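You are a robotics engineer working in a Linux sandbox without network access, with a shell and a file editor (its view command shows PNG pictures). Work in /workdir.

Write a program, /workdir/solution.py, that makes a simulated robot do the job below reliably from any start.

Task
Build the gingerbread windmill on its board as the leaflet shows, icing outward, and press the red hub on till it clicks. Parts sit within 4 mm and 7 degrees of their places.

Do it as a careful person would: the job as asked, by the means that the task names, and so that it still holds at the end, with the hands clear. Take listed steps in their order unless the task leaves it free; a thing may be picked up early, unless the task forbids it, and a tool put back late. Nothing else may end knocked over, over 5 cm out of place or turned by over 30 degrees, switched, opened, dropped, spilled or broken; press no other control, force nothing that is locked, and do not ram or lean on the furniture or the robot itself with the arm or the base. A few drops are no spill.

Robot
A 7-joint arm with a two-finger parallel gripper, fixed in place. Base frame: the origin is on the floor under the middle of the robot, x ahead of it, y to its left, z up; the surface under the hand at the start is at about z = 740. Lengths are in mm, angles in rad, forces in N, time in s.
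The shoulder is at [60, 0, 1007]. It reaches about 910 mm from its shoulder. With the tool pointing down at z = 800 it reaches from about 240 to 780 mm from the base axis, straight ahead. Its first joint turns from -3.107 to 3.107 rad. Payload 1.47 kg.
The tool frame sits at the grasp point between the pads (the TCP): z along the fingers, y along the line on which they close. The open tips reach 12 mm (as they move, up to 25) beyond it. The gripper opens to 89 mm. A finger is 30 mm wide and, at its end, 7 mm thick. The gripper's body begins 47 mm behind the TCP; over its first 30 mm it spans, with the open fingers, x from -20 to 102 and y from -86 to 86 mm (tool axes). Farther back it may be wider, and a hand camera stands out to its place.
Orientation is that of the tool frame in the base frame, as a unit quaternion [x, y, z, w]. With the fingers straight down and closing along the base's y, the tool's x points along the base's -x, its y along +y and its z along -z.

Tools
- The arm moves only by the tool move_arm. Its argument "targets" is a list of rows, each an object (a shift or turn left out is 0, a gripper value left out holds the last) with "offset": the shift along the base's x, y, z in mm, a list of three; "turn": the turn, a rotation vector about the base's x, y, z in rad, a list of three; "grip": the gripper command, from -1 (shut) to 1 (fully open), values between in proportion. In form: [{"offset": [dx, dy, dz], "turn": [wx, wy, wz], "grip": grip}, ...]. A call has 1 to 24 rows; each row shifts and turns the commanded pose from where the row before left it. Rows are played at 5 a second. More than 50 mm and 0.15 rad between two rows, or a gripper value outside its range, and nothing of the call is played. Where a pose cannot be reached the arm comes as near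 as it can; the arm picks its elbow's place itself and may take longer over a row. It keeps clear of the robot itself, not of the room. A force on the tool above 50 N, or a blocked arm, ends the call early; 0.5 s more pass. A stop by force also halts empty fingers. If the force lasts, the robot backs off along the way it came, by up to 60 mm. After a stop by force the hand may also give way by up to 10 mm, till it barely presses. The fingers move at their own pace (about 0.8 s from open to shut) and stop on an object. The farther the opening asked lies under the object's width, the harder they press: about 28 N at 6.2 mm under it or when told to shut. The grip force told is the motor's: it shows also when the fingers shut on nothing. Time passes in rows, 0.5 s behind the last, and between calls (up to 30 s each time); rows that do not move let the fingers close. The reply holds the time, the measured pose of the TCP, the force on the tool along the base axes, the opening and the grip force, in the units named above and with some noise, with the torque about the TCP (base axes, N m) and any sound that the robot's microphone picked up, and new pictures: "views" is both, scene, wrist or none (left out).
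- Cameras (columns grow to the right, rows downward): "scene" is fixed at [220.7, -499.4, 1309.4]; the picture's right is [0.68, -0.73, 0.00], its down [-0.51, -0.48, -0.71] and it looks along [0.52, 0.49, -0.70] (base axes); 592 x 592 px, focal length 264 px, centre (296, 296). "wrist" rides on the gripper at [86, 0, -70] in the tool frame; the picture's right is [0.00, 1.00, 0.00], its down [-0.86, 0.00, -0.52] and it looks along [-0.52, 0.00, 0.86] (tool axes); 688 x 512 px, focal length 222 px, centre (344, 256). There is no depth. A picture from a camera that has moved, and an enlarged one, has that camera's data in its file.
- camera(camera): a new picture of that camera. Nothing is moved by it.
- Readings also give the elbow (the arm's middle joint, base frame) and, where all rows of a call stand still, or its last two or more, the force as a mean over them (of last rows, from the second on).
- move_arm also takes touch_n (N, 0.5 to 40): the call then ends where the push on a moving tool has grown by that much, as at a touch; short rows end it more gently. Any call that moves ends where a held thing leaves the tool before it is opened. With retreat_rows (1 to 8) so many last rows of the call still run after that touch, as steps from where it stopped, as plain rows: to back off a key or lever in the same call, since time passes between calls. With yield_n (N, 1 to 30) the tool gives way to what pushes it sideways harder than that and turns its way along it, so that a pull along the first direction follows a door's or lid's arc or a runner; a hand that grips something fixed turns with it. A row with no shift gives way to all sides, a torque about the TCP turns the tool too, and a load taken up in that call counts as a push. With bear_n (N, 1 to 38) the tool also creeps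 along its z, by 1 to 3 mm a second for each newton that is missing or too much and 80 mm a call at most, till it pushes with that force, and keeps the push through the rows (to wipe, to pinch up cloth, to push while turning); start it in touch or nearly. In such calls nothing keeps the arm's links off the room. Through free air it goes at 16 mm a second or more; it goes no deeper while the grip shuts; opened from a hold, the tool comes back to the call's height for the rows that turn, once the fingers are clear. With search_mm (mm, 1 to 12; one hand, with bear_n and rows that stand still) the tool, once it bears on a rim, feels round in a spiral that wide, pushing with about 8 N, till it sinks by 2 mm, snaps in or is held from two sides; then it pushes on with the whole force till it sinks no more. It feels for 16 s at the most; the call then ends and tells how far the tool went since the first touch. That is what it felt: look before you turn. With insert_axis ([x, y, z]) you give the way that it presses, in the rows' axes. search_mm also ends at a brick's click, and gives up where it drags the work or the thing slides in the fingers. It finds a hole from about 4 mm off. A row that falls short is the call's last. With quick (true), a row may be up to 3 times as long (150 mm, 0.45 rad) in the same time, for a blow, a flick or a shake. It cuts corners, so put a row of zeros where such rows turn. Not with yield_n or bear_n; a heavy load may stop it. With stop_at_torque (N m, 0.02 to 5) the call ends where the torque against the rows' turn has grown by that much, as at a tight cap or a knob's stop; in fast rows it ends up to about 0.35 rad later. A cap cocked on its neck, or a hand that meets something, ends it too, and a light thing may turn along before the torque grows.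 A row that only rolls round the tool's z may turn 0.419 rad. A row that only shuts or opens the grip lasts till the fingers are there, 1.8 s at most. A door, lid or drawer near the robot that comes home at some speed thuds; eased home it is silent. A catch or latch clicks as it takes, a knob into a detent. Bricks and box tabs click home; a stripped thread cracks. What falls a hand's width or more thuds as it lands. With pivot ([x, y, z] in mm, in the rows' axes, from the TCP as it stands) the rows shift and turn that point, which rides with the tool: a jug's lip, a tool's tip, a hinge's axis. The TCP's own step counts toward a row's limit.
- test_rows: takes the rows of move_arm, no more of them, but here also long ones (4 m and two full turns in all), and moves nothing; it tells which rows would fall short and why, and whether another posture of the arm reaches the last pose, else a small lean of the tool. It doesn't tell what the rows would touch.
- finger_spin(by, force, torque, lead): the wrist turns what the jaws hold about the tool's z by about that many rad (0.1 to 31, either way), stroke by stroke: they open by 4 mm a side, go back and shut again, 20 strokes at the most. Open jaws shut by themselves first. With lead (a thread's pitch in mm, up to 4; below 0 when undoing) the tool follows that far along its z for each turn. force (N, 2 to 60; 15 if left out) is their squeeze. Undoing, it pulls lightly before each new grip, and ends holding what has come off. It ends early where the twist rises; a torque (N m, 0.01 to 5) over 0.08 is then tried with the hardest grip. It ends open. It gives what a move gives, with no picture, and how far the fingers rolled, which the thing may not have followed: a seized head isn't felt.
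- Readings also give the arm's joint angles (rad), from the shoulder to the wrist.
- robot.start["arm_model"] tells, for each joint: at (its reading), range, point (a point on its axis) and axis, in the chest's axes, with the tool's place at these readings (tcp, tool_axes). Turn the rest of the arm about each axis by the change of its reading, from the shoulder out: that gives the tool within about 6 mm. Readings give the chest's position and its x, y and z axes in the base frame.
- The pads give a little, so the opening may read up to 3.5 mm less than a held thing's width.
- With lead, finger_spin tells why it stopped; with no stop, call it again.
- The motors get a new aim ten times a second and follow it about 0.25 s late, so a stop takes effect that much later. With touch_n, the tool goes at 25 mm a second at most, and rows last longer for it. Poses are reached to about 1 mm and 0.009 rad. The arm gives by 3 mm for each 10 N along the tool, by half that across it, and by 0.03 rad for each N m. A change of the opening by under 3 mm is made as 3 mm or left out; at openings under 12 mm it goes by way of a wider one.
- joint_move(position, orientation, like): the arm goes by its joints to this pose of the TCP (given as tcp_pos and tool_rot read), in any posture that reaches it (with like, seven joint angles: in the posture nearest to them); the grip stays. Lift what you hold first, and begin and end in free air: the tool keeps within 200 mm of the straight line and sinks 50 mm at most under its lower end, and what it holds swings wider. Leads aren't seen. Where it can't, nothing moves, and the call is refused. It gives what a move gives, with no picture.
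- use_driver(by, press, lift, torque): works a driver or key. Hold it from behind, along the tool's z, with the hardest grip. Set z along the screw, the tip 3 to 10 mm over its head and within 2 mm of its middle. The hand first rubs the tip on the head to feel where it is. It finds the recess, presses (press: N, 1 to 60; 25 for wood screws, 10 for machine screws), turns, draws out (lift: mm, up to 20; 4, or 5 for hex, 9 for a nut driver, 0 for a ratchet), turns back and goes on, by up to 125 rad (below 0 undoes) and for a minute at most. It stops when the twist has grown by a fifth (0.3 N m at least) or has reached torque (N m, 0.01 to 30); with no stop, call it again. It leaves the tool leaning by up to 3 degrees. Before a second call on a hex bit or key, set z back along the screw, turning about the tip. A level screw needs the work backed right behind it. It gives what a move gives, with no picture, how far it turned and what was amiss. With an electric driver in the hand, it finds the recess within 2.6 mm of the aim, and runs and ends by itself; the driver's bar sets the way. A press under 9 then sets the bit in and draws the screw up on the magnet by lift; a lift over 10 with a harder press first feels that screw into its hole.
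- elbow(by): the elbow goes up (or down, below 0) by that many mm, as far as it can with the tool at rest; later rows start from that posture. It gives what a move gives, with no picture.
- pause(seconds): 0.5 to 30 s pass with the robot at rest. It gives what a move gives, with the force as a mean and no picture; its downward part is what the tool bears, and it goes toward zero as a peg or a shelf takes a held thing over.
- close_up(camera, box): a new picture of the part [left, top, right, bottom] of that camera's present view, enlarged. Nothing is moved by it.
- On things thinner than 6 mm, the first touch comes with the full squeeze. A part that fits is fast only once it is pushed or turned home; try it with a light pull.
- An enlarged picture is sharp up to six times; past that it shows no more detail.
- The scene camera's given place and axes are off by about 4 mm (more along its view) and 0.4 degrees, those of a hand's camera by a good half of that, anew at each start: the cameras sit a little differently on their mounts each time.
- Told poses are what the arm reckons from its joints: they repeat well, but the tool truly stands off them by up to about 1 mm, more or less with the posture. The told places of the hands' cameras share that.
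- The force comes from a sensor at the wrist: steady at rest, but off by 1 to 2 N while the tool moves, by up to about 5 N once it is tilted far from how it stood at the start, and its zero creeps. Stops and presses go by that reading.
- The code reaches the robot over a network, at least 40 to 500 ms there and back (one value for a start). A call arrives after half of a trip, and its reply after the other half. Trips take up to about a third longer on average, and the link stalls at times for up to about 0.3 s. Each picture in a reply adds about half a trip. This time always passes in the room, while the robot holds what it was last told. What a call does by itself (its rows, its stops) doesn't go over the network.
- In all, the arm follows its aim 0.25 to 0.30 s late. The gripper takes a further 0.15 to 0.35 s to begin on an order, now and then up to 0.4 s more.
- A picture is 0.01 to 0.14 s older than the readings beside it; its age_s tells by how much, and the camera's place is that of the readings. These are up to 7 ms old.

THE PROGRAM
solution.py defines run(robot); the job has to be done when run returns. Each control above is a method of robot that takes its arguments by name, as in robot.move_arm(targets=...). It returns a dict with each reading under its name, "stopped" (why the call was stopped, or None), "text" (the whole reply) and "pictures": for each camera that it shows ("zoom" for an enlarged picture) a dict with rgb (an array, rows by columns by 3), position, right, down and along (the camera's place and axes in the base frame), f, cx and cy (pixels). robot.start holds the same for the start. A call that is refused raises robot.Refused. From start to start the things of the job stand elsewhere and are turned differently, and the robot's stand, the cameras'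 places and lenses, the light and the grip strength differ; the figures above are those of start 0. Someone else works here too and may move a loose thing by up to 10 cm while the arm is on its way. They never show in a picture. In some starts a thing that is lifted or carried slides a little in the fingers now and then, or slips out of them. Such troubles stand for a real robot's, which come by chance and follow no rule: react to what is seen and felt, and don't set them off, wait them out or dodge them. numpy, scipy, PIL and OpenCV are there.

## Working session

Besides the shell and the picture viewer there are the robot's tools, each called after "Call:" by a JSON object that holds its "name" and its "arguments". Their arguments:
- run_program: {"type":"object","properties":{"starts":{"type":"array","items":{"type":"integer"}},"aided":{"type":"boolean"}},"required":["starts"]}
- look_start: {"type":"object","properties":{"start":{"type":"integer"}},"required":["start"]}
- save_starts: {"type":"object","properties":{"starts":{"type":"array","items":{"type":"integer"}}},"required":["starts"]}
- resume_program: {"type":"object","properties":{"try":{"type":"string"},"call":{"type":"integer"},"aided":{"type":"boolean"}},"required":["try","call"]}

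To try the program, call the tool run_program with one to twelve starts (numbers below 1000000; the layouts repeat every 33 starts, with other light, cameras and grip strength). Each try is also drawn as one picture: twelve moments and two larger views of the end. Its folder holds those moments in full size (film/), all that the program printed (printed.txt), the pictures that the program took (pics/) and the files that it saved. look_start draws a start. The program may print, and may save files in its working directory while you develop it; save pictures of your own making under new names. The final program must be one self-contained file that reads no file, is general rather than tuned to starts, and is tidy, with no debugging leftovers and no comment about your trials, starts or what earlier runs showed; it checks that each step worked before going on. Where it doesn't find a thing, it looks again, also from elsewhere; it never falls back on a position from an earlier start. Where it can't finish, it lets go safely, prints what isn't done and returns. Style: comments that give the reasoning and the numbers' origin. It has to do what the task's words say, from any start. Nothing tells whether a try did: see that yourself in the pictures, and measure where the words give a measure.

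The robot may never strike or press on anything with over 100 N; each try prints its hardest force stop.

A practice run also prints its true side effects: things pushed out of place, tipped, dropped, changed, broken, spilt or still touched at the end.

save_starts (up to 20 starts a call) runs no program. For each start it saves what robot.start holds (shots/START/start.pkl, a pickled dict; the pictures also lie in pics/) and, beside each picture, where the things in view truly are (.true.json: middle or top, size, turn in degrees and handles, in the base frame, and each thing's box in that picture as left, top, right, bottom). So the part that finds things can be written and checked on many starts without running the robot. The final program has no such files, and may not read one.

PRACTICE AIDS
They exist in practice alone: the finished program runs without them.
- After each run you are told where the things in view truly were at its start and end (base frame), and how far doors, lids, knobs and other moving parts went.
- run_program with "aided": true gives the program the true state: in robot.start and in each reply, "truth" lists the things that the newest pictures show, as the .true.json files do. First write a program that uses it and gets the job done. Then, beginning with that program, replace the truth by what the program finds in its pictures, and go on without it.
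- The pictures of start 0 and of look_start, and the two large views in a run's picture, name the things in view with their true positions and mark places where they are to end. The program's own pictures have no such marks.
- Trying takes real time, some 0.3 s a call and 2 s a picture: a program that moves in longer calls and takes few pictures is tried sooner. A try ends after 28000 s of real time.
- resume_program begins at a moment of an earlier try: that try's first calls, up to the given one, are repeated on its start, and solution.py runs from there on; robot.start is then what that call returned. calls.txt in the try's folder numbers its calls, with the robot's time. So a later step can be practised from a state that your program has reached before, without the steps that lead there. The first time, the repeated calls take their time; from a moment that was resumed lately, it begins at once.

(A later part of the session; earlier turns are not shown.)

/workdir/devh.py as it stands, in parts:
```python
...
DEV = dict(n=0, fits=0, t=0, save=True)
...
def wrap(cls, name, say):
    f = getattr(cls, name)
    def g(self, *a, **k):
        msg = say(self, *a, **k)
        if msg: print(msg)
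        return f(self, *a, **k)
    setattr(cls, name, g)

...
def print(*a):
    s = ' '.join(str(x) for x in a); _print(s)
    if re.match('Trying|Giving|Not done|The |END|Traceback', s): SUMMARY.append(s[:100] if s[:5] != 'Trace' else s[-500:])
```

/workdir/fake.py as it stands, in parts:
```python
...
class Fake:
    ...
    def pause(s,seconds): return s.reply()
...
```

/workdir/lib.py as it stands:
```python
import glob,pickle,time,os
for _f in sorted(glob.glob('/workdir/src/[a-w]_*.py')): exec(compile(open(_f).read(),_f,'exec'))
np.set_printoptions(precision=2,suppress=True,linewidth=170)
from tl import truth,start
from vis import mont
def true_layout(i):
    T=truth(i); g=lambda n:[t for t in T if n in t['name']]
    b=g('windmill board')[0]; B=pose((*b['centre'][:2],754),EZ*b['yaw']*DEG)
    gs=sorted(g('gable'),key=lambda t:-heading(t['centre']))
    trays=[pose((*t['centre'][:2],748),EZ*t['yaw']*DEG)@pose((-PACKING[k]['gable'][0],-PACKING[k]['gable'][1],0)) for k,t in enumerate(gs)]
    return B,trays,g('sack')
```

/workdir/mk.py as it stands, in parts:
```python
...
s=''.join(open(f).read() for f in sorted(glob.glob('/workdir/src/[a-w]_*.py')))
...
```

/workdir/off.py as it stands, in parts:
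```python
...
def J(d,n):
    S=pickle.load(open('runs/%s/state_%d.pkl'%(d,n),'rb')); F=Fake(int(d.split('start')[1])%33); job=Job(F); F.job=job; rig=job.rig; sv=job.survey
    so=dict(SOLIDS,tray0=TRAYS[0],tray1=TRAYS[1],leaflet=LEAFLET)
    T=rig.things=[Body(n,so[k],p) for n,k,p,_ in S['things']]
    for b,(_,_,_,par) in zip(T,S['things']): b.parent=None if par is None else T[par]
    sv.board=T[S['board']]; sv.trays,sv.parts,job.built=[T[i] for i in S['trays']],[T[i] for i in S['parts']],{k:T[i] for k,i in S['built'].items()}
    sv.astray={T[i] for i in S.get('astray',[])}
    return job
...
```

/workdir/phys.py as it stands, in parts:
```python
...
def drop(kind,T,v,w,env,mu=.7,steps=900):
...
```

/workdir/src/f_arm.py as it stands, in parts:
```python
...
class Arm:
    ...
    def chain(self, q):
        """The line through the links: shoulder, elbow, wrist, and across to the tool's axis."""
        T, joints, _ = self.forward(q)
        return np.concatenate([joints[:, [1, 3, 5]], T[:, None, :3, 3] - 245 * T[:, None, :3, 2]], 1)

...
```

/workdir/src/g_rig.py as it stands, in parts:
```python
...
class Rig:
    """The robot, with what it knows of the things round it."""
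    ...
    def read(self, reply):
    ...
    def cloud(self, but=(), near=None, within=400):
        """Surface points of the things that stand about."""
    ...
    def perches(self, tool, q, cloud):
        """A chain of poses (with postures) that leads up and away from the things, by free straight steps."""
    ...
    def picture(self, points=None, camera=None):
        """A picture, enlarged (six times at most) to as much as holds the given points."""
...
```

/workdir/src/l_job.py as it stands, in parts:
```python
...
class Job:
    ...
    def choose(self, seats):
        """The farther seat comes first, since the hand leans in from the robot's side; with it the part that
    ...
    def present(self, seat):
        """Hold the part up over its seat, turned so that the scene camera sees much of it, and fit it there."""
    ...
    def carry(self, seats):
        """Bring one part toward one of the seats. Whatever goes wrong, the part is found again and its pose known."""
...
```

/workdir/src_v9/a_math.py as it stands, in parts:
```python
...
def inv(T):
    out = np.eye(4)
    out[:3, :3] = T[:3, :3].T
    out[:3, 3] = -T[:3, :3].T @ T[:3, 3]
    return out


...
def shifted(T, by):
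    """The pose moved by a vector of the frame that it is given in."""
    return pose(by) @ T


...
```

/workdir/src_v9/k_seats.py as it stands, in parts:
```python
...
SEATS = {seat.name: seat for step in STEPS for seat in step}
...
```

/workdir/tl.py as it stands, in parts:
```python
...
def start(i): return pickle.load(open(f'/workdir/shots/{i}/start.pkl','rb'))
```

```bash
cd /workdir && cat src/i_grasp.py src/k_seats.py
```

```text
# ------------------------------------------------------- choosing the grasps


@dataclasses.dataclass(eq=False)
class Grasp:
    cost: float
    pose: np.ndarray    # of the tool in the part's frame
    width: float        # of the part between the pads
    gape: float         # of the jaws as they come and go
    depth: float        # how far the tips pass the part's top
    shut: float = 0     # the opening that a gentle grip asks for; 0 for a firm one

    def but(self, **changes):
        return dataclasses.replace(self, **changes)


# A way to take a part or to set it down: its pose then, the shift that frees it from its rack or seat,
# and how that pose lies to the one in which it rests.
Berth = collections.namedtuple("Berth", "cost pose out offset", defaults=[np.eye(4)])
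Stance = collections.namedtuple("Stance", "cost berth q")
Plan = collections.namedtuple("Plan", "cost grasp pick drop")

PLAY = 10           # the jaws stand this much wider than the part when they come and go
STANDOFF = 12       # free way left before a part or a seat, for the last look
ACROSS = pose(turn=EZ * np.pi / 2)


def pinches(solid, contact, width, plane, tilts, depths, step):
    """Grasps that close along y of `plane`, on `contact` points that lie in its x and z.

    The tool comes from above, tilted within that plane. A grasp is better the more of the contact
    the pads cover, the shorter the lever of the part's weight, and the more upright the tool.
    """
    found = []
    palm = [a[10:] for a in hand_boxes(round(width))]
    for tilt, side in itertools.product(tilts, (1, -1)):
        base = plane @ pose(turn=EY * tilt * DEG) @ frame((0, 0, 0), side * EX, -EZ)
        across, _, along = apply(inv(base), contact).T
        body = apply(inv(base), solid.cloud[::2])
        for x, depth in itertools.product(np.arange(-90, 91, step), depths):
            strip = np.abs(across - x) < 14
            if not strip.any():
                continue
            tip = along[strip].min() + depth
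            tcp = np.array([x, 0, tip - reach_of_tips(width)])
            covered = strip & (along < tip - 1)
            if covered.any() and box_distance(*palm, body - tcp) > 5:
                lever = np.linalg.norm((contact[covered].mean(0) - contact.mean(0))[:2])
                off_centre = across[covered].mean() - x
                # The camera sees the part's foot better when the tilt brings the camera down.
                cost = (0.5 * (tilt / 45) ** 2 + 0.3 * (lever / 50) ** 2 + 0.3 * (off_centre / 10) ** 2
                        + 0.004 * max(-side * tilt, 0))
                top = body[np.abs(body[:, 0] - x) < 20, 2].min()
                found.append((covered.sum(), cost, base @ pose(tcp), tip - top))
    most = max(f[0] for f in found)
    return sorted((Grasp(cost + 1.5 * (1 - n / most) ** 2, T, width, width + PLAY, depth)
                   for n, cost, T, depth in found if n > 0.18 * most), key=lambda g: g.cost)


@functools.lru_cache(maxsize=None)
def face_points(solid):
    """Points all over the middle plane of a biscuit."""
    loops = [np.float32(loop[:, [0, 2]]) for loop in next(f for f in solid.faces if f[1][1] < -0.99)[0]]
    grid = patch(*np.c_[solid.low, solid.high][[0, 2]], step=2)[:, :2]
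    return np.array([(x, 0, z) for x, z in grid if sum(cv2.pointPolygonTest(p, (x, z), False) > 0 for p in loops) == 1])


def face_grasps(kind, tilts, depths, step):
    return pinches(SOLIDS[kind], face_points(SOLIDS[kind]), 2 * HALF, FLAT, tilts, depths, step)


def sack_grasps(tilts, depths):
    """Marzipan keeps a dent from 7 N on. It gives 1 mm for each newton, and a sack weighs a sixth of that."""
    return [grasp.but(shut=26.9) for grasp in pinches(SOLIDS["sack"], np.linspace(3 * EZ, 20 * EZ, 18), 28, FLAT, tilts, depths, 5)]


def axis_grasps(kind, tilts, depths, step, roll=0):
    ends, width = dict(axle=((-COLLAR, 0), 24), hub=((-15, 0), 24), stick=((-50, 50), 16))[kind]
    axis = np.linspace(*ends, 30)[:, None] * EY
    return pinches(SOLIDS[kind], axis, width, pose(turn=EY * roll * DEG) @ ACROSS, tilts, depths, step)


def hub_end_grasps(tilts, depths):
    disc = patch((-12, 12), (-12, 12), step=1.5)[:, [0, 2, 1]]
    disc = disc[np.linalg.norm(disc, axis=1) < 11] - 8 * EY
    return pinches(SOLIDS["hub"], disc, 16, pose(-8 * EY), tilts, depths, 30)


def shallow_grasps(plane, width, gape, tilts, cost):
    """Grasps that reach 6 mm under the origin of a plane; leaning pads get there with a corner only."""
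    for side, tilt in itertools.product((1, -1), np.radians(tilts)):
        corner = (2 * (np.tan(tilt) - 1 / np.tan(tilt)) if tilt else 0, 0, -6)     # centres the pads' triangle
        tool = plane @ pose(corner, EY * tilt) @ frame((-15 * np.sign(tilt), 0, reach_of_tips(width)), side * EX, -EZ)
        yield Grasp(cost + 0.5 * tilt ** 4, tool, width, gape, 6 / np.cos(tilt))


# Where two edges of a biscuit face away from each other: their middle (x, z), their slope and how far apart they are.
# Walls and gables are too wide for the jaws, so there the fingers go into the slots.
RIMS = dict(wall=[(x, z, 0, width) for z in (59, 66, 80) for x, width in ((0, 63.5), (47.6, 14.75), (-47.6, 14.75))],
            gable=[(x, z, 0, width) for z in (40.5, 33.5) for x, width in ((0, 59.5), (46.6, 16.75), (-46.6, 16.75))],
            roof=[(x, 37, 90, 74) for x in (0, -15, 15, -30, 30)],
            fork=[(0, 30, 0, 54), (0, 52, 0, 40), (0, 5, 0, 60), (8.6, 36, 90, 72), (-8.6, 36, 90, 72)],
            point=[(0, 30, 0, 54), (0, 52, 0, 40), (0, 5, 0, 60)],
            fence=[(0, z, 0, 66) for z in (18, 9, 27)] + [(x, 21.5, 90, 43) for x in (9, -9, 27, -27)],
            sail=[(r * np.sin(a * DEG), r * np.cos(a * DEG), a, 28) for a in (45, 135, 225, 315) for r in (38, 55)])


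def edge_grasps(kind):
    """Grasps for a biscuit that lies flat, on either face.

    Edge to edge it is soft, and keeps a dent from 7 N on; asking for 2 mm less than its width gives 4 to 5 N.
    """
    found, solid = [], SOLIDS[kind]
    for (x, z, slope, width), face in itertools.product(RIMS[kind], (EY, -EY)):
        plane = pose((x, 0, z), EY * slope * DEG) @ frame(face * HALF, EZ, face)
        lever = apply(inv(plane), face_points(solid).mean(0))[:2]
        gape = width + (2 * (SLOT - HALF) if kind in ("wall", "gable") else 6)
        for grasp in shallow_grasps(plane, width, gape, range(-60, 61, 15), 1 + np.sum((lever / (28, 60)) ** 2)):
            if box_distance(*(boxes[:4] for boxes in hand_boxes(round(width))), apply(inv(grasp.pose), solid.cloud)) > -0.5:
                found.append(grasp.but(shut=width - 2))
    return found


def shoves(solid, way, upward):
    """Poses of the shut jaws 3 mm behind a flat biscuit, to push it one way: by their flat side or their narrow one."""
    face, found = EY * np.sign(upward), []
    way = unit(way * (1, 0, 1))
    plane = frame(face_points(solid).mean(0) + face * HALF, way, face)
    along, across, _ = apply(inv(plane), solid.cloud).T
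    for aside, (turn, half) in itertools.product((0, 15, -15), ((np.eye(4), 15), (ACROSS, 7))):
        if (strip := np.abs(across - aside) < 22 - half).any():
            behind = plane @ pose((along[strip].min() - half - 3, aside, 0)) @ turn
            found += shallow_grasps(behind, 0, 0, range(-45, 46, 15), abs(aside) / 15 + half / 15)
    return sorted(found, key=lambda g: g.cost)


@functools.lru_cache(maxsize=None)
def grasps_of(kind):
    """The usual grasps come from above: on a biscuit's faces, and across a round part's axis."""
    if kind == "sack":
        return sack_grasps(range(0, 61, 10), (7, 10, 13, 16))
    if kind in GROOVES:
        return face_grasps(kind, range(-60, 61, 15), (14, 19, 24, 30), 10)
    depths, step = dict(axle=((8, 13), 3), hub=((9, 14), 3), stick=((3.5, 5, 8), 15))[kind]
    return axis_grasps(kind, range(-40, 41, 10), depths, step)


@functools.lru_cache(maxsize=None)
def all_grasps_of(kind):
    """With them, those for a part that has fallen: from all other sides, less deep and with less play."""
    if kind == "sack":
        spare = sack_grasps(range(45, 181, 15), (4, 8, 13))
    elif kind in GROOVES:
        spare = face_grasps(kind, range(75, 286, 15), (14, 24), 20) + face_grasps(kind, range(0, 360, 15), (9,), 20)
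    else:
        spare = [grasp for roll in (range(-45, 46, 15) if kind == "axle" else (0,))
                 for grasp in axis_grasps(kind, range(-90, 91, 18), (2.5, 7), 15 if kind == "stick" else 6, roll)]
    if kind == "axle":      # by its tail
        spare += pinches(SOLIDS[kind], np.linspace(2, 40, 20)[:, None] * EY, 10, ACROSS, (0, 30, -30), (3,), 6)
    spare += hub_end_grasps((0, 10, -10), (6, 7.5, 9)) if kind == "hub" else []
    spare = [grasp.but(cost=grasp.cost + 0.5, gape=grasp.width + 6) for grasp in spare]
    return sorted(grasps_of(kind) + spare + (edge_grasps(kind) if kind in GROOVES else []), key=lambda g: g.cost)


def backed(tool, grasp):
    """The tool drawn back along its fingers till they are clear of the part."""
    return tool @ pose(-EZ * (grasp.depth + STANDOFF))


class End:
    """One end of a carry. Tells how well each grasp serves there, and keeps what it has worked out."""

    def __init__(self, rig, berths, but):
        self.rig, self.berths, self.reachable, self.best = rig, berths, {}, {}
        cloud = rig.cloud(but)
        distance = np.linalg.norm(cloud - berths[0].pose[:3, 3], axis=1)
        self.coarse = cloud[::4]
        self.near = np.vstack([cloud[distance < 130], self.coarse[(distance[::4] >= 130) & (distance[::4] < 400)]])

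    def reach(self, grasps):
        """Find the berths at which the arm can come, go and free the part, the easiest first."""
        grasps, arm = [g for g in grasps if g not in self.reachable], self.rig.arm
        pairs = list(itertools.product(grasps, self.berths))
        if not pairs:
            return
        tools = np.array([berth.pose @ grasp.pose for grasp, berth in pairs])
        boxes = map(np.array, zip(*(hand_boxes(round(grasp.gape)) for grasp, _ in pairs)))
        above, q, cost = lowest(tools, *boxes) > TABLE, np.zeros((len(pairs), 7)), np.full(len(pairs), np.inf)
        q[above], cost[above] = arm.postures(tools[above])
        for others in ([backed(T, grasp) for T, (grasp, _) in zip(tools, pairs)],
                       [shifted(T, berth.out) for T, (_, berth) in zip(tools, pairs)]):
            alive = np.flatnonzero(np.isfinite(cost))
            if len(alive):
                there, reached = arm.follow(np.array(others)[alive], q[alive])
                steady = reached & (np.abs(there - q[alive]).max(1) < 1)
                cost[alive] = np.where(steady, np.maximum(cost[alive], arm.strain(there)), np.inf)
        found = [Stance(c + berth.cost, berth, posture) for c, (_, berth), posture in zip(cost, pairs, q)]
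        for k, grasp in enumerate(grasps):
            self.reachable[grasp] = sorted(found[k * len(self.berths):][:len(self.berths)], key=lambda s: s.cost)

    def least(self, grasp):
        return self.reachable[grasp][0].cost

    def stance(self, grasp):
        """The cheapest stance once tight places and past failures are paid for; it costs infinity if there is none."""
        if grasp not in self.best:
            best = Stance(np.inf, None, None)
            for stance in self.reachable[grasp]:
                if stance.cost >= best.cost:
                    break
                room = self.room(grasp, stance.berth)
                cost = stance.cost + 0.8 * (1 - room / 6) ** 2 + self.rig.failures(stance.berth.pose @ grasp.pose)
                if room >= 0.7 and cost < best.cost and self.rig.arm_room(stance.q[None], self.coarse) > 12:
                    best = stance._replace(cost=cost)
            self.best[grasp] = best
        return self.best[grasp]

    def serving(self, grasps):
        """Those of the grasps that can be used here, the best first."""
        self.reach(grasps)
        return sorted((g for g in grasps if self.stance(g).berth), key=lambda g: g.cost)

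    def room(self, grasp, berth):
        tool, room = berth.pose @ grasp.pose, 6
        for T, opening in ([(tool, grasp.gape), (tool, grasp.width)]
                           + [(between(tool, backed(tool, grasp), s), grasp.gape) for s in (0.5, 1)]
                           + [(shifted(tool, berth.out * s), grasp.width) for s in (0.3, 0.6, 1)]):
            room = self.rig.hand_room(T, opening, self.near, enough=room)
            if room < 0.7:
                break
        return room


def plan(grasps, pick, drop):
    """The cheapest grasp that serves at both ends; the plan costs infinity if there is none."""
    best = Plan(np.inf, None, None, None)
    for first in range(0, len(grasps), 12):
        # Savings of under 0.3 are not worth a longer search.
        batch = [g for g in grasps[first:first + 12] if g.cost < best.cost - 0.3]
        pick.reach(batch)
        drop.reach(batch)
        for grasp in batch:
            if grasp.cost + pick.least(grasp) + drop.least(grasp) < best.cost:
                if grasp.cost + pick.least(grasp) + drop.stance(grasp).cost < best.cost:
                    here, there = pick.stance(grasp), drop.stance(grasp)
                    best = min(best, Plan(grasp.cost + here.cost + there.cost, grasp, here, there), key=lambda p: p.cost)
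    return best

# ------------------------------------------------------- what the leaflet shows

# pose: of the part on the board (or on a tray); out: the shift that frees it; anchors: the parts that it goes onto.
Seat = collections.namedtuple("Seat", "name kind pose out anchors tray", defaults=[None])


def pair_of(kind, make, out, anchors=()):
    """The seats of a left and a right part; `make` gives the pose for the side's sign along the board's x."""
    return [Seat(f"{side} {kind}", kind, make(sign), out, [a.replace("*", side) for a in anchors])
            for side, sign in (("left", -1), ("right", 1))]


def roof_pose(sign):
    """A roof lies on the gables' 45 degree slopes, with its eave in their notches at (56.2, 98.2)."""
    return frame((sign * 56.2, 30, 98.2), sign * EY, (-sign, 0, 1)) @ pose(-HALF * EY)


WALLS, GABLES, FENCES = ["left wall", "right wall"], ["front gable", "back gable"], ["left fence", "right fence"]
STEPS = [
    pair_of("wall", lambda s: pose((34 * s, 30, 0), EZ * s * np.pi / 2), 7 * EZ),
    [Seat("front gable", "gable", pose((0, -6, 0)), 100 * EZ, WALLS),
     Seat("back gable", "gable", pose((0, 66, 0), EZ * np.pi), 100 * EZ, WALLS)],
    [Seat("axle", "axle", pose((0, -9.5, RIDGE)), -86 * EY, GABLES)],
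    [Seat("sail", "sail", pose((0, -10.2 - COLLAR - HALF, RIDGE)), -(PIN - COLLAR) * EY, ["axle"])],
    [Seat("hub", "hub", pose((0, -10.5 - STUB, RIDGE)), -(PIN - STUB) * EY, ["axle"])],
    pair_of("roof", roof_pose, 8 * EZ, GABLES),
    [Seat("stick", "stick", pose((0, 30, 158.3)), 6 * EZ, GABLES)],
    pair_of("fork", lambda s: pose((108 * s, 45, 0)), 7 * EZ),
    pair_of("point", lambda s: pose((108 * s, 45, 0), EZ * np.pi / 2), 72 * EZ, ["* fork"]),
    pair_of("fence", lambda s: pose((103 * s, -75, 0)), 7 * EZ),
    pair_of("sack", lambda s: pose((30 * s, -82, 0)), 5 * EZ)]
SEATS = {seat.name: seat for step in STEPS for seat in step}


def resting_places(packing, kind):
    """Poses in which a tray can take a part, and how high the part has to be lifted out of each."""
    if kind == "sack":      # two lanes between the grooves are bare on either tray
        return [(pose((x, y, 0)), 3) for x in (-110, 0, 110) for y in (0, 85)]
    places, solid = [(rack_pose(packing, kind), 14)] if kind in ("axle", "stick") and kind in packing else [], SOLIDS[kind]
    for groove, way in itertools.product(sorted(set(packing) & set(GROOVES)), (0, np.pi)):
        spot, (half, height) = pose((*packing[groove], 0), EZ * way), GROOVES[groove]
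        if kind == "hub" or (kind == "stick" and half > 40 and not way):    # they lie on the edges of the two rails
            above = height + np.sqrt(solid.high[0] ** 2 - SLOT ** 2)
            places.append((spot @ pose(EZ * above, EZ * np.pi / 2) @ pose(-solid.middle), 3))
        elif kind in GROOVES and GROOVES[kind][0] < half + 8:
            places.append((spot @ pose(EZ * RESTING.get(kind, (0,))[0]), height))
            for side in (1, -1) if kind in ("wall", "roof") else ():        # these can also stand on an end
                places.append((spot @ pose(EZ * solid.high[0], EY * side * np.pi / 2) @ pose(-EZ * solid.middle[2]), height))
    return places


def twins(kind):
    """Turns after which a part looks the same (some of them, where it is round)."""
    flips = [np.eye(4), pose(turn=EZ * np.pi)]
    quarters = [pose(turn=EY * k * np.pi / 2) for k in range(4)]
    rolls = [pose(turn=EY * a * DEG) for a in (0, 20, -20, 40, -40)]
    return dict(fork=flips, point=flips, fence=flips, axle=quarters, hub=rolls, roof=[np.eye(4), pose(74 * EZ, EY * np.pi)],
                sail=[a @ b for a in quarters for b in flips], stick=[a @ b for a in rolls[:3] for b in flips],
                sack=[pose(turn=EZ * a * DEG) for a in range(0, 360, 30)]).get(kind, flips[:1])


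def righted(kind, place, toward):
    """Of the poses in which a part looks the same, that with its z axis most upward, or else toward the robot."""
    turns = [pose(turn=EY * a * DEG) for a in range(0, 360, 5)] if AXES.get(kind) == 1 else twins(kind)
    return max((place @ turn for turn in turns), key=lambda T: T[:3, 2] @ (EZ + 0.2 * toward))


def releases(kind):
    """Where, seen from its seat, a part may be let go, and what that costs."""
    if kind == "roof":
        # A finger is under the roof, so it is set into the notches steeper and falls the last bit.
        return [(0.6 * (a / 20) ** 2, pose((0, HALF, 2 * HALF * np.sin(a * DEG)), EX * a * DEG) @ pose(-HALF * EY))
                for a in (4, 10, 15, 20, 25, 30, 36)]
    lifts = (0, 2, 4) if kind in ("stick", "point") else (0,)
    return [(0.08 * lift, pose(EZ * lift) @ twin) for lift in lifts for twin in twins(kind)]


@functools.lru_cache(maxsize=None)
def contacts(name, anchor):
    """The points of an anchor, in its own frame, that a seated part touches or nearly so."""
    seat, other = SEATS[name], SEATS[anchor]
    part = apply(inv(other.pose) @ seat.pose, SOLIDS[seat.kind].cloud)
    points = SOLIDS[other.kind].cloud
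    return points[np.argsort(cKDTree(part).query(points)[0])[:40]]
```

```bash
cd /workdir && tail -25 runs/048_start43/printed.txt | cut -c1-260; echo; tail -14 runs/048_start43/calls.txt | cut -c1-420; cat devh.py; cat off.py
```

```text
  fit90 #225 hold[2.3 -0.2 0.9 -0.1 2.5 0.0] | sup sail 0.89/1857 c0.87 0.3s
  fit91 #225 hold[0.0 -0.0 -0.0 0.0 -0.0 0.0] | sup sail 0.89/1857 c0.87 0.3s
Trying again: the sail may have slid in the fingers
 PRESENT
   #227 joint_move keys {'the upper arm leant on something, up to 14 N': '', 'stops so far': 1}
   #227 joint_move F [1.  0.1 2.6] open 7.2 stops so far: 1 | stopped: the arm was blocked (arm near the robot's body); the commanded pose is now the measured one
Giving up: the arm was stopped (the arm was blocked (arm near the robot's body); the commanded pose is now the measured one)
   #228 move_arm keys {'the upper arm leant on something, up to 5 N': '', 'stops so far': 1}
   #228 move_arm F [-1.5 -0.8  2.1] open 6.8 stops so far: 1
   #229 joint_move keys {'stops so far': 1}
   #229 joint_move F [-1.9 -0.5  1.9] open 6.8 stops so far: 1
   #230 move_arm keys {'stops so far': 1}
   #230 move_arm F [-2.1 -0.5  4. ] open 6.8 stops so far: 1 | stopped in row 24: TOUCH
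   #231 move_arm keys {'stops so far': 1}
   #231 move_arm F [-1.9 -0.9  3. ] open 26.4 stops so far: 1
   #232 move_arm keys {'stops so far': 1}
   #232 move_arm F [-1.8 -0.6  2.4] open 26.4 stops so far: 1
Not done: sail not in its place, hub not in its place, left roof not in its place, right roof not in its place, stick not in its place, left fork not in its place, right fork not in its place, left point not in its place, right point not in its place, left fen
BUILT left wall [-0.5 0.  0.2] 0; right wall [-0.2 -0.1 0.1] 0; back gable [-0. -0.5 0.1] 0; front gable [-0.4 -0.8 0.3] 0; axle [-0.8 -1.4 -0.3] 0
END call 232 t 472.2
Trying again: the sail may have slid in the fingers
Giving up: the arm was stopped (the arm was blocked (arm near the robot's body); the commanded pose 
Not done: sail not in its place, hub not in its place, left roof not in its place, right roof not in
END call 232 t 472.2
                                                                                                                                                                                                                                                                    

219 440.3 s move_arm
220 442.7 s move_arm
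221 446.4 s joint_move
222 449.3 s move_arm
223 450.8 s pause
224 451.3 s camera
225 452.0 s close_up
226 456.5 s joint_move
227 458.3 s joint_move
228 460.2 s move_arm
229 462.1 s joint_move
230 468.2 s move_arm
231 469.8 s move_arm
232 472.2 s move_arm

# ======== development harness (not part of the final program)
import pickle, time, base64, traceback, re, zlib
from PIL import Image
np.set_printoptions(precision=2, suppress=True, linewidth=200)
DEV = dict(n=0, fits=0, t=0, save=True)

class Spy:
    def __init__(s, robot): s.r = robot; s.start = robot.start; s.Refused = robot.Refused
    def __getattr__(s, name):
        f = getattr(s.r, name)
        def call(**k):
            r = f(**k); DEV['n'] += 1; DEV['t'] = r.get('t', DEV['t']); DEV['last'] = r
            txt = [l for l in r['text'].split('\n') if not re.match(r'(t|tcp_pos|tool_rot|ft_force|torque|opening|finger_force|joint angles|elbow|chest \w+):', l)]
            extra = set(r) - {'t', 'tcp_pos', 'tool_rot', 'ft_force', 'torque', 'opening', 'finger_force', 'joint angles', 'elbow', 'chest position', 'chest axes', 'stopped', 'text', 'pictures', 'mean force', 'truth', 'taken', "joints allow a turn about the tool's z of"}
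            extra = {k for k in extra if 'times' not in k and 'stopped in' not in k}
            if extra: print('   #%d %s keys' % (DEV['n'], name), {k: r[k] for k in extra})
            if DEV.get('text'): print('   #%d %s t %.1f' % (DEV['n'], name, DEV['t']), [l for l in txt if not re.match('mean force|joints allow', l)])
            if 'ft_force' in r and name not in ('close_up', 'camera'):
                F = np.array(r['ft_force'])
                odd = [l for l in txt if re.search('sound|click|thud|crack|short|stop|left|slid', l, re.I)]
                if r['stopped'] or odd or np.linalg.norm(F) > 3 or DEV.get('all'):
                    print('   #%d %s F' % (DEV['n'], name), F, 'open %.1f' % r['opening'], ' | '.join(odd or [str(r['stopped'])]).replace('the force on the tool changed by as much as was asked', 'TOUCH@').split('@')[0][:150])
            return r
        return call

def overlay(fit, vi):
    v = fit.views[vi]; im = np.clip(v.rgb, 0, 255).astype(np.uint8).copy()
    for p in fit.probes:
        if p.view is v and hasattr(p, 'trust'):
            for px, t, c in zip(p.pixels, p.trust, p.contour):
                cv2.circle(im, tuple(np.round(px * 8).astype(int)), 6, ((0, 255, 0) if c else (0, 255, 255)) if t > .15 else (255, 0, 255), -1, cv2.LINE_AA, 3)
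    return im

_fit = Rig.fit
def fit_(self, views, seen, free, **o):
    was = {b: b.place for b in free}; t = time.process_time()
    DEV['fits'] += 1
    again = len(seen) == 1 and len(views) > 2 and DEV.get('lastviews') is views; DEV['lastviews'] = views
    save = DEV['save'] and not again
    if save: keep_fit('fit%03d.pkl' % DEV['fits'], self, views, seen, free)
    f = _fit(self, views, seen, free, **o)
    d = lambda b: ' '.join('%.1f' % x for x in twist(inv(was[b]) @ b.place) * [1, 1, 1, 57.3, 57.3, 57.3])
    main = set(free) | {seen[0]}
    big = lambda b: np.abs(twist(inv(was[b]) @ b.place) * [1, 1, 1, 57.3, 57.3, 57.3]).max() > .9
    if not again or f.support[seen[0]] > .45: print('  fit%d #%d' % (DEV['fits'], DEV['n']), '; '.join('%s[%s]' % (b.name, d(b)) for b in free if big(b) or b.name == 'hold' or b is seen[0]), '| sup', ' '.join('%s %.2f/%d c%.2f' % (b.name, f.support[b], f.length[b], f.cover[b]) for b in seen[:2]), '%.1fs' % (time.process_time() - t))
    if save and views: Image.fromarray(np.hstack([np.pad(overlay(f, k), ((0, 592 - views[k].size[1]), (0, 0), (0, 0))) for k in range(len(views))[-3:]])).save('fit%03d.jpg' % DEV['fits'], quality=88)
    return f
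Rig.fit = fit_

def solid_key(b):
    s = b.solid
    for k, v in list(SOLIDS.items()) + [('tray0', TRAYS[0]), ('tray1', TRAYS[1]), ('leaflet', LEAFLET)]:
        if v is s: return k
    return b.name if s is not None else None

def keep_fit(name, rig, views, seen, free):
    B = list(dict.fromkeys(rig.things + list(seen) + list(free) + [rig.hold, rig.wrist, rig.scene]))
    ix = lambda b: b if b is None or b is HAND else B.index(b)
    pickle.dump(dict(bodies=[(b.name, solid_key(b), b.place, ix(b.parent)) for b in B], things=[ix(b) for b in rig.things], seen=[ix(b) for b in seen], free={ix(b): s for b, s in free.items()},
                     views=[(cv2.imencode('.jpg', np.clip(v.rgb * .7, 0, 255).astype(np.uint8), [1, 97, cv2.IMWRITE_JPEG_SAMPLING_FACTOR, cv2.IMWRITE_JPEG_SAMPLING_FACTOR_444])[1], v.f, v.centre, ix(v.mount), v.tool, [(b.solid.faces, b.parent) for b in v.robot]) for v in views]), open(name, 'wb'))

def dump(job):
    rig = job.rig; ix = lambda b: None if b is None else rig.things.index(b)
    sv = job.survey
    return dict(n=DEV['n'], start={k: v for k, v in DEV['start'].items() if k in ('arm_model', 'chest position', 'chest axes')},
                wood={c.name: np.float16(c.not_wood) for c in (rig.wrist, rig.scene)}, cams={c.name: (c.f, c.size, c.place, c.white) for c in (rig.wrist, rig.scene)},
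                things=[(b.name, solid_key(b), b.place, ix(b.parent)) for b in rig.things], board=ix(sv.board),
                trays=[ix(b) for b in sv.trays], parts=[ix(b) for b in sv.parts], built={k: ix(b) for k, b in job.built.items()}, sounds=rig.sounds, astray=[ix(b) for b in sv.astray], slid=job.slid,
                thin={ix(b): b.solid.high[1] / SOLIDS[b.name].high[1] for b in sv.parts if b.solid is not SOLIDS[b.name]})

def restore(robot, S):
    st = dict(robot.start); st.update(S['start']); st['pictures'] = {n: dict(f=c[0], cx=c[1][0] / 2, cy=c[1][1] / 2, rgb=np.zeros((c[1][1], c[1][0], 3), np.uint8), position=EX, right=EX, along=EZ) for n, c in S['cams'].items()}
    robot.start = DEV['start'] = st; job = Job(robot); rig = job.rig; sv = job.survey; DEV['n'] = S['n']
    so = dict(SOLIDS, tray0=TRAYS[0], tray1=TRAYS[1], leaflet=LEAFLET)
    T = rig.things = [Body(n, so[k], p) for n, k, p, _ in S['things']]
    for b, (_, _, _, par) in zip(T, S['things']): b.parent = None if par is None else T[par]
    for c in (rig.wrist, rig.scene): c.place, c.white = S['cams'][c.name][2:]
    for c in (rig.wrist, rig.scene): c.not_wood = np.float32(S.get('wood', {}).get(c.name, c.not_wood))
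    sv.board = T[S['board']]
    sv.trays, sv.parts, job.built = [T[i] for i in S['trays']], [T[i] for i in S['parts']], {k: T[i] for k, i in S['built'].items()}
    sv.astray = {T[i] for i in S.get('astray', [])}; job.slid = S.get('slid', np.eye(4))
    for i, k in S.get('thin', {}).items(): T[i].solid = T[i].solid.thinned(k)
    rig.sounds = S.get('sounds', ['snap'] if 'left roof' in job.built else [])
    return job

def wrap(cls, name, say):
    f = getattr(cls, name)
    def g(self, *a, **k):
        msg = say(self, *a, **k)
        if msg: print(msg)
        return f(self, *a, **k)
    setattr(cls, name, g)

_build = Job.build
def build_(j):
    try: _build(j)
    except Trouble: raise
    except Exception:
        print('\n'.join(l for l in traceback.format_exc().split('\n') if '~~' not in l and '^^' not in l)[-900:]); raise
Job.build = build_
def at_choose(job, seats):
    if job.rig.held is None:
        job.rig.read(job.rig.robot.pause(seconds=0.5)); job.rig.settled = True
        pickle.dump(dump(job), open('state_%d.pkl' % DEV['n'], 'wb'))
    return '== %s at call %d t %.0f' % (seats[0].name if len(seats) == 1 else seats[0].kind, DEV['n'], DEV['t'])
wrap(Job, 'choose', at_choose)
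tl = lambda T: np.degrees(np.arccos(np.clip(-T[2, 2], -1, 1)))
wrap(Job, 'take', lambda j, part, g, s, *a: ' take %s w%.0f g %.2f at %s depth %.0f cost %.2f tilt %.0f q %s' % (part.name, g.width, g.cost, g.pose[:3, 3], g.depth, s.cost, tl(s.berth.pose @ g.pose), s.q))
wrap(Job, 'put', lambda j, seat, g, s, *a: ' put %s cost %.2f tilt %.0f q %s' % (seat.name, s.cost, tl(s.berth.pose @ g.pose), s.q))

wrap(Job, 'shove', lambda j, part, g, s: ' SHOVE %s %s tilt %.0f' % (part.name, s.berth.out, tl(s.berth.pose @ g.pose)))
wrap(Job, 'present', lambda j, seat: ' PRESENT')
_adv = Job.advance
def adv(j, *a):
    left = _adv(j, *a); print('   left %.1f open %.1f' % (left, j.rig.opening)); return left
Job.advance = adv
_co = Job.close_on
def co_(j, g, least):
    r = _co(j, g, least)
    if g.shut: print('   gentle %.1f open %.1f grip %.1f %s' % (g.shut, j.rig.opening, j.rig.grip, r))
    return r
Job.close_on = co_
wrap(Job, 'slide_board', lambda j, seat: ' SLIDE BOARD for %s #%d' % (seat.name, DEV['n']))
_loc = Survey.locate
def loc_(s, p, *a):
    r = _loc(s, p, *a); T = p.at(); print('   found at', apply(T, p.solid.middle).round(), 'y', T[:3, 1], 'z', T[:3, 2], p.parent and p.parent.name); return r
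Survey.locate = loc_
def report(job):
    out = []
    for n, p in job.built.items():
        d = inv(SEATS[n].pose) @ p.place
        out.append('%s %s %.0f' % (n, (SEATS[n].pose[:3, :3] @ (apply(d, p.solid.middle) - p.solid.middle)).round(1), gap(d, np.eye(4))[1] / DEG))
    print('BUILT', '; '.join(out).replace('  ', ' '))
_run = globals().get('run')
_Job = Job
wrap(Survey, 'locate', lambda s, p, spot, *a: ' LOCATE %s near %s #%d' % (p.name, spot.round(), DEV['n']))
wrap(Survey, 'follow', lambda s, b: ' FOLLOW %s #%d' % (b.name, DEV['n']))
wrap(Job, 'inspect', lambda j: at_choose(j, [SEATS['stick']._replace(name='inspect')]))
def run(robot):
    global Job
    robot = Spy(robot); DEV['start'] = robot.start
    job = restore(robot, pickle.loads(zlib.decompress(base64.b64decode(STATE)))) if STATE else _Job(robot)
    DEV['job'] = job
    if STATE: job.survey.begin = lambda: None
    def whole():
        global Job
        Job = lambda r: job
        _run(robot)
    try:
        script(job, whole)
    except Exception:
        try: job.rig.picture(); job.rig.picture(apply(job.board.at(), job.board.solid.corners * 2), job.rig.scene); job.rig.picture(None, job.rig.scene)
        except Exception: pass
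        print('\n'.join(l for l in traceback.format_exc().split('\n') if '~~' not in l and '^^' not in l)[-900:])
    report(job)
    print('END call', DEV['n'], 't', DEV['t'])
    for l in SUMMARY[-12:]: _print(l)
    _print(' ' * max(0, 2600 - sum(len(l) for l in SUMMARY[-12:])))
SUMMARY = []; _print = print
def print(*a):
    s = ' '.join(str(x) for x in a); _print(s)
    if re.match('Trying|Giving|Not done|The |END|Traceback', s): SUMMARY.append(s[:100] if s[:5] != 'Trace' else s[-500:])
# offline job from a saved state: J(run, n)
from fake import *
def J(d,n):
    S=pickle.load(open('runs/%s/state_%d.pkl'%(d,n),'rb')); F=Fake(int(d.split('start')[1])%33); job=Job(F); F.job=job; rig=job.rig; sv=job.survey
    so=dict(SOLIDS,tray0=TRAYS[0],tray1=TRAYS[1],leaflet=LEAFLET)
    T=rig.things=[Body(n,so[k],p) for n,k,p,_ in S['things']]
    for b,(_,_,_,par) in zip(T,S['things']): b.parent=None if par is None else T[par]
    sv.board=T[S['board']]; sv.trays,sv.parts,job.built=[T[i] for i in S['trays']],[T[i] for i in S['parts']],{k:T[i] for k,i in S['built'].items()}
    sv.astray={T[i] for i in S.get('astray',[])}
    return job
def blockers(job,part,tool,opening):
    return sorted((round(job.rig.hand_room(tool,opening,apply(t.at(),t.solid.cloud),enough=6),1),t.name) for t in job.rig.things if t is not part)[:2]
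```

```bash
cd /workdir && ls runs/048_start43 | grep -v '^fit' | head -30; ls runs/048_start43/film; ls runs/048_start43/pics | tail -5; grep -n "take sail" -A14 runs/048_start43/printed.txt | cut -c1-240; cat fake.py; cat runs/048_start43/pics/$(ls runs/048_start43/pics | grep json | tail -1)
```

```text
calls.txt
film
film.png
pics
printed.txt
solution.py
state_135.pkl
state_171.pkl
state_207.pkl
state_37.pkl
state_67.pkl
state_99.pkl
00_0s.png
01_25s.png
02_53s.png
03_84s.png
04_110s.png
05_141s.png
06_169s.png
07_209s.png
08_260s.png
09_326s.png
10_381s.png
11_472s.png
253_wrist.png
263_wrist.json
263_wrist.png
264_zoom.json
264_zoom.png
107: take sail w7 g 0.27 at [-28.21   0.    49.28] depth 35 cost 0.01 tilt 15 q [ 0.59  0.47 -0.04  1.68 -0.21  1.15 -0.87]
108-  fit86 #212 tray[-0.7 -0.5 -0.1 0.0 0.0 0.0] | sup tray 0.72/1315 c0.97 sail 0.86/478 c0.79 0.4s
109-  fit87 #215 tray[-0.4 0.0 -0.1 0.1 0.0 0.1] | sup tray 0.55/1055 c0.97 sail 0.93/402 c0.86 0.3s
110- put sail cost 0.12 tilt 105 q [-0.77  0.6  -0.03  2.28  0.91  2.01  0.2 ]
111-  fit88 #225 board[0.3 0.5 -0.7 -0.0 0.0 0.3] | sup board 0.00/0 c0.00 gable 0.00/0 c0.00 0.1s
112-  fit89 #225 hold[2.3 -0.2 1.0 -0.1 2.5 0.0] | sup sail 0.89/1857 c0.87 board 0.83/1565 c0.99 0.7s
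113-  fit90 #225 hold[2.3 -0.2 0.9 -0.1 2.5 0.0] | sup sail 0.89/1857 c0.87 0.3s
114-  fit91 #225 hold[0.0 -0.0 -0.0 0.0 -0.0 0.0] | sup sail 0.89/1857 c0.87 0.3s
115-Trying again: the sail may have slid in the fingers
116- PRESENT
117-   #227 joint_move keys {'the upper arm leant on something, up to 14 N': '', 'stops so far': 1}
118-   #227 joint_move F [1.  0.1 2.6] open 7.2 stops so far: 1 | stopped: the arm was blocked (arm near the robot's body); the commanded pose is now the measured one
119-Giving up: the arm was stopped (the arm was blocked (arm near the robot's body); the commanded pose is now the measured one)
120-   #228 move_arm keys {'the upper arm leant on something, up to 5 N': '', 'stops so far': 1}
121-   #228 move_arm F [-1.5 -0.8  2.1] open 6.8 stops so far: 1
# kinematic stand-in for offline checks of planning and travel
from lib import *
import sys,traceback
class Refused(Exception): pass
class Fake:
    Refused=Refused
    def __init__(s,i):
        s.start=start(i); s.arm=Arm(s.start); s.arm.low[:]=np.array(s.start['arm_model']['range'])[:,0]; s.arm.high[:]=np.array(s.start['arm_model']['range'])[:,1]; s.arm.low[3]=.42
        s.q=np.array(s.start['joint angles']); s.T=s.arm.forward(s.q[None])[0][0]; s.open=89; s.width=0; s.n=0; s.job=None
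    def reply(s):
        s.n+=1
        return dict(tcp_pos=s.T[:3,3].tolist(),tool_rot=Rotation.from_matrix(s.T[:3,:3]).as_quat().tolist(),opening=s.open,ft_force=[0,0,0],finger_force=9,torque=[0,0,0],stopped=None,text='',**{'joint angles':s.q.tolist()})
    def move_arm(s,targets,**o):
        for r in targets:
            T=s.T.copy(); T[:3,3]+=r.get('offset',0); T[:3,:3]=pose(turn=r.get('turn',(0,0,0)))[:3,:3]@T[:3,:3]
            q,ok=s.arm.follow(T[None],s.q[None].copy())
            if not ok[0]: print('    FALLS SHORT',q[0])
            s.q,s.T=q[0],T
            if 'grip' in r: s.open=max((r['grip']+1)*44.5,s.width-1)
        return s.reply()
    def joint_move(s,position,orientation,like=None):
        s.T=pose(position,Rotation.from_quat(orientation).as_rotvec()); s.q=np.array(like); return s.reply()
    def pause(s,seconds): return s.reply()
def world(i):
    job=Job(Fake(i)); B,tr,sk=true_layout(i); sv=job.survey; job.rig.robot.job=job
    sv.board=Body('board',SOLIDS['board'],B); sv.trays=[Body('tray',TRAYS[k],tr[k]) for k in (0,1)]
    sv.parts=[Body(n,SOLIDS[n],rack_pose(PACKING[k],n),sv.trays[k]) for k in (0,1) for n in PACKING[k]]
    sv.parts+=[Body('sack',SOLIDS['sack'],pose((*q['centre'][:2],q['centre'][2]-19)) if q['tilt']<45 else frame(np.r_[q['centre'][:2],754.1]-19*level(q['yaw']*DEG+np.pi/2),EZ,level(q['yaw']*DEG+np.pi/2))) for q in sk]
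    job.rig.things=[sv.board]+sv.trays+sv.parts
    L=pickle.load(open('/workdir/leaflets.pkl','rb')) if os.path.exists('/workdir/leaflets.pkl') else {}
    d=(B[:3,3]-job.rig.arm.shoulder)*(1,1,0); h=heading(d)
    job.leaflet=sv.leaflet=Body('leaflet',LEAFLET,L[i%33] if i%33 in L and i%33!=19 else pose(B[:3,3]+level(h)*230-6*EZ,EZ*(h-np.pi/2))); job.rig.things.append(sv.leaflet)
    return job
def tilt(T): return np.degrees(np.arccos(np.clip(-T[2,2],-1,1)))
{"position": [50.7, 649.4, 1469.4], "right": [-0.6813, -0.732, 0.0], "down": [-0.4936, 0.4594, -0.7384], "along": [0.5405, -0.5031, -0.6744], "f": 1536.1, "cx": -200.8, "cy": 310.6, "age_s": 0.053}
```

```bash
cd /workdir && export OMP_NUM_THREADS=1 && cat > t43.py <<'E'
from off import *
np.set_printoptions(precision=2,suppress=True,linewidth=200)
job=J('048_start43',207); rig=job.rig
part,seat,way=job.choose([SEATS['sail']])
print(way.drop.q)
rig.robot.start['pictures']
g=way.grasp
rig.hold.place=np.eye(4); part.place,part.parent=inv(g.pose),rig.hold; rig.held=part; rig.held_opening=0; rig.robot.open=7; rig.opening=7
T=shifted(way.drop.berth.pose,way.drop.berth.out)@g.pose
ends=rig.perches(T,way.drop.q,rig.cloud()[::3])
rig.robot.T,rig.robot.q=ends[2]; rig.read(rig.robot.pause(.5))
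print('at',rig.q,rig.tool[:3,3])
jm=rig.robot.joint_move
def jm_(**k):
    print('JM',np.array(k['like']),np.array(k['position']), rig.arm.chain(np.array(k['like'])[None])[0].round().tolist()); return jm(**k)
rig.robot.joint_move=jm_
job.observe=lambda *a,**k: True
job.present(seat)
print(rig.arm.low,rig.arm.high)
print(rig.arm.points, rig.arm.axes)
E
python3 t43.py
```

```text
[-0.79  0.58 -0.03  2.27  0.9   2.03  0.22]
at [-0.85  0.26 -0.11  2.49  0.8   2.15  0.27] [286.82 -12.73 985.73]
JM [-0.38 -0.04 -0.1   2.39  0.2   2.62  0.15] [ 150.9    -5.17 1108.9 ] [[60.0, -0.0, 1007.0], [94.0, -19.0, 1302.0], [360.0, -156.0, 1118.0], [349.0, -135.0, 1046.0]]
[-2.93 -0.95 -2.93  0.5  -2.93 -1.54 -2.93] [2.93 1.94 2.93 3.04 2.93 2.99 2.93]
[[  60.     -0.08 1007.1 ]
 [  60.     -0.08 1007.1 ]
 [  22.09   28.91 1296.2 ]
 [  64.2    -1.27 1304.7 ]
 [ 348.18 -205.26 1272.7 ]
 [ 348.18 -205.26 1272.7 ]
 [ 409.9  -249.74 1175.8 ]] [[ 0.    0.    1.  ]
 [ 0.61  0.79  0.  ]
 [-0.13  0.1   0.99]
 [ 0.58  0.81 -0.  ]
 [ 0.77 -0.56 -0.31]
 [ 0.58  0.81 -0.  ]
 [ 0.   -0.   -1.  ]]
```

View /workdir/runs/048_start43/film/11_472s.png

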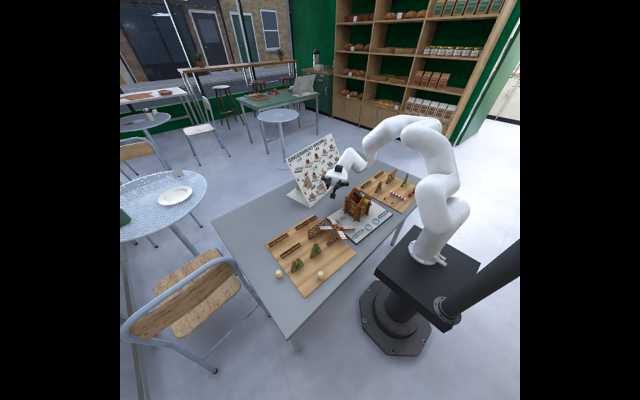

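```bash
cd /workdir && grep -n "at call 461" -A42 runs/048_start62/printed.txt | cut -c1-230; sed -n '470,496p' runs/048_start62/calls.txt; cat mk.py s4.py
```

```text
276:== left fork at call 461 t 793
277- take fork w7 g 0.20 at [ 0.  0. 65.] depth 32 cost 0.00 tilt 0 q [-0.58  0.35 -0.    2.07 -0.    0.72 -2.24]
278-  fit218 #467 tray[0.4 0.9 1.4 -0.0 0.0 -0.0] | sup tray 0.75/2792 c0.97 fork 0.83/151 c0.73 0.3s
279-  fit219 #470 tray[1.2 -0.3 -0.2 -0.1 0.1 0.1] | sup tray 0.67/2311 c0.97 fork 0.92/202 c0.87 0.3s
280- put left fork cost 1.13 tilt 0 q [-0.55 -0.34  0.57  2.82  0.31  0.63  2.69]
281-  fit220 #483 board[0.5 0.9 -0.4 0.0 -0.0 -0.2] | sup board 0.76/1949 c0.97 gable 0.82/139 c0.91 0.4s
282-  fit221 #483 board[0.6 1.0 -0.5 0.1 0.0 -0.1]; hold[-0.0 0.1 0.1 -0.3 0.2 -0.1] | sup fork 0.51/661 c0.55 board 0.71/2984 c0.96 0.9s
283-  fit222 #483 hold[-0.1 0.2 0.0 -0.4 0.3 -0.2] | sup fork 0.51/660 c0.54 0.4s
284-  fit223 #483 hold[0.1 0.0 -0.1 -0.1 -0.1 -0.2] | sup fork 0.51/662 c0.54 0.4s
285-  fit224 #483 hold[-0.1 0.1 -7.9 -0.3 0.4 -0.1] | sup fork 0.51/658 c0.55 0.4s
286-  fit225 #483 hold[0.1 0.1 -0.2 -0.1 -0.1 -0.2] | sup fork 0.51/660 c0.54 0.4s
287-  fit226 #483 hold[-4.3 0.5 1.6 -0.2 -3.7 -0.1] | sup fork 0.25/744 c0.43 0.4s
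288-  fit227 #483 hold[-0.1 0.1 -0.2 -0.1 0.4 -0.3] | sup fork 0.26/745 c0.43 0.4s
289-  fit228 #483 hold[3.4 0.3 -4.5 0.1 -0.7 -0.1] | sup fork 0.22/781 c0.32 0.4s
290-  fit229 #483 hold[0.8 0.0 -0.3 0.0 -0.3 -0.1] | sup fork 0.22/784 c0.32 0.4s
291-  fit230 #483 hold[-0.6 0.1 -1.6 0.2 -3.7 -0.0] | sup fork 0.23/654 c0.43 0.4s
292-  fit231 #483 hold[0.4 0.1 1.3 -0.5 -15.5 -0.2] | sup fork 0.50/639 c0.54 0.3s
293-  fit232 #483 hold[1.2 0.2 2.3 -0.4 2.7 0.2] | sup fork 0.24/658 c0.51 0.4s
294-  fit233 #483 hold[-0.9 0.0 -2.4 -0.0 17.1 -0.3] | sup fork 0.49/666 c0.53 0.4s
295-  fit234 #483 hold[-2.0 0.1 -3.1 0.1 -2.7 -0.1] | sup fork 0.21/546 c0.36 0.3s
296-  fit235 #483 hold[-0.1 0.0 0.2 0.1 -0.4 -0.0] | sup fork 0.21/556 c0.37 0.3s
297-  fit236 #483 hold[-0.9 0.0 0.5 -0.1 -2.1 -0.0] | sup fork 0.16/582 c0.37 0.4s
298-  fit237 #483 hold[-0.0 0.0 -0.1 -0.1 -0.1 -0.1] | sup fork 0.16/582 c0.36 0.4s
299-  fit238 #483 hold[-4.8 -0.0 -1.1 0.0 -4.0 0.0] | sup fork 0.18/491 c0.27 0.4s
300-  fit239 #483 hold[-3.3 -0.0 -2.1 -0.0 -2.6 0.0] | sup fork 0.19/548 c0.33 0.3s
301-  fit240 #483 hold[-3.2 -0.1 0.4 0.1 -2.5 0.1] | sup fork 0.22/511 c0.26 0.3s
302-  fit241 #483 hold[-0.0 0.0 -0.0 0.0 0.1 0.1] | sup fork 0.22/509 c0.26 0.4s
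303-  fit242 #487 hold[-0.1 0.1 0.3 0.2 0.0 -0.1] | sup fork 0.27/580 c0.36 board 0.74/2639 c0.95 0.8s
304-  fit243 #487 hold[-1.1 0.1 1.2 0.2 0.7 -0.1] | sup fork 0.27/577 c0.35 0.3s
305-  fit244 #487 hold[-0.2 0.0 0.2 0.0 0.2 -0.1] | sup fork 0.27/577 c0.35 0.3s
306-  fit245 #487 hold[-1.2 0.1 0.4 0.1 -3.9 -0.0] | sup fork 0.19/649 c0.32 0.3s
307-  fit246 #487 hold[0.6 -0.0 -0.7 0.0 -0.6 -0.0] | sup fork 0.19/652 c0.32 0.3s
308-  fit247 #487 hold[0.3 0.1 -2.7 0.1 -1.4 -0.1] | sup fork 0.17/684 c0.30 0.3s
309-  fit248 #487 hold[0.5 0.0 -0.8 0.0 -1.1 -0.1] | sup fork 0.18/684 c0.30 0.3s
310-  fit249 #487 hold[5.0 -0.1 1.3 0.2 1.2 0.1] | sup fork 0.18/624 c0.25 0.3s
311-  fit250 #487 hold[0.2 -0.0 -0.3 0.1 -0.0 0.1] | sup fork 0.18/622 c0.25 0.3s
312-  fit251 #487 hold[0.3 0.1 -1.3 0.4 -2.9 -0.1] | sup fork 0.22/454 c0.39 0.3s
313-  fit252 #487 hold[-3.9 0.1 -4.2 0.0 -2.5 0.1] | sup fork 0.23/477 c0.42 0.3s
314-  fit253 #487 hold[1.8 0.2 4.1 -0.3 4.7 0.0] | sup fork 0.17/607 c0.32 0.3s
315-  fit254 #487 hold[0.0 0.0 0.3 -0.1 0.6 0.0] | sup fork 0.18/608 c0.32 0.3s
316-  fit255 #487 hold[-0.1 0.1 -0.8 0.2 -3.2 -0.1] | sup fork 0.22/360 c0.40 0.3s
317-  fit256 #487 hold[-0.6 0.1 -0.6 0.3 -4.2 -0.1] | sup fork 0.24/390 c0.40 0.3s
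318-  fit257 #487 hold[-0.4 0.0 3.2 0.0 -1.2 -0.1] | sup fork 0.14/522 c0.33 0.3s
470 807.4 s close_up
471 808.9 s move_arm
472 812.5 s move_arm
473 813.9 s move_arm
474 816.3 s move_arm
475 818.0 s move_arm
476 821.9 s joint_move
477 824.6 s joint_move
478 826.5 s joint_move
479 829.4 s move_arm
480 831.8 s move_arm
481 833.1 s pause
482 833.4 s camera
483 833.8 s close_up
484 844.1 s move_arm
485 845.3 s pause
486 845.6 s close_up
487 846.0 s close_up
488 856.1 s move_arm
489 858.9 s joint_move
490 860.1 s pause
491 860.4 s close_up
492 860.8 s close_up
493 870.2 s joint_move
494 871.5 s pause
495 871.7 s camera
496 872.0 s close_up
# mk.py script.py [state.pkl] : build a development solution.py
import sys,glob,base64,zlib
s=''.join(open(f).read() for f in sorted(glob.glob('/workdir/src/[a-w]_*.py')))
st=base64.b64encode(zlib.compress(open(sys.argv[2],'rb').read())).decode() if len(sys.argv)>2 else ''
open('/workdir/solution.py','w').write(s+open('/workdir/devh.py').read()+'\nSTATE = %r\n'%st+open(sys.argv[1]).read())
def script(job, whole):
    whole()
```

```bash
cd /workdir && cat > s8.py <<'E'
_read = Rig.read
def read_(s, r):
    was = getattr(s, 'q', None); _read(s, r)
    if was is not None and np.abs(was - s.q).max() > .02: print('  Q #%d' % DEV['n'], s.q, s.tool[:3, 3].round(), 'elbow', np.array(r['elbow']).round())
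Rig.read = read_
wrap(Rig, 'swing', lambda s, g, q, c, d=0: '  SWING d%d to %s %s' % (d, q, g[:3, 3].round()))
_pres = Job.present
def pres(j, seat):
    Image.fromarray(np.uint8(np.clip(j.rig.picture(None, j.rig.scene).rgb, 0, 255))).save('before.png')
    _pres(j, seat)
    Image.fromarray(np.uint8(np.clip(j.rig.picture(None, j.rig.scene).rgb, 0, 255))).save('after.png')
    raise SystemError('enough')
Job.present = pres
def script(job, whole):
    job.carry([SEATS['left fork']])
E
python3 mk.py s8.py runs/048_start62/state_461.pkl
```

```text
(no output)
```

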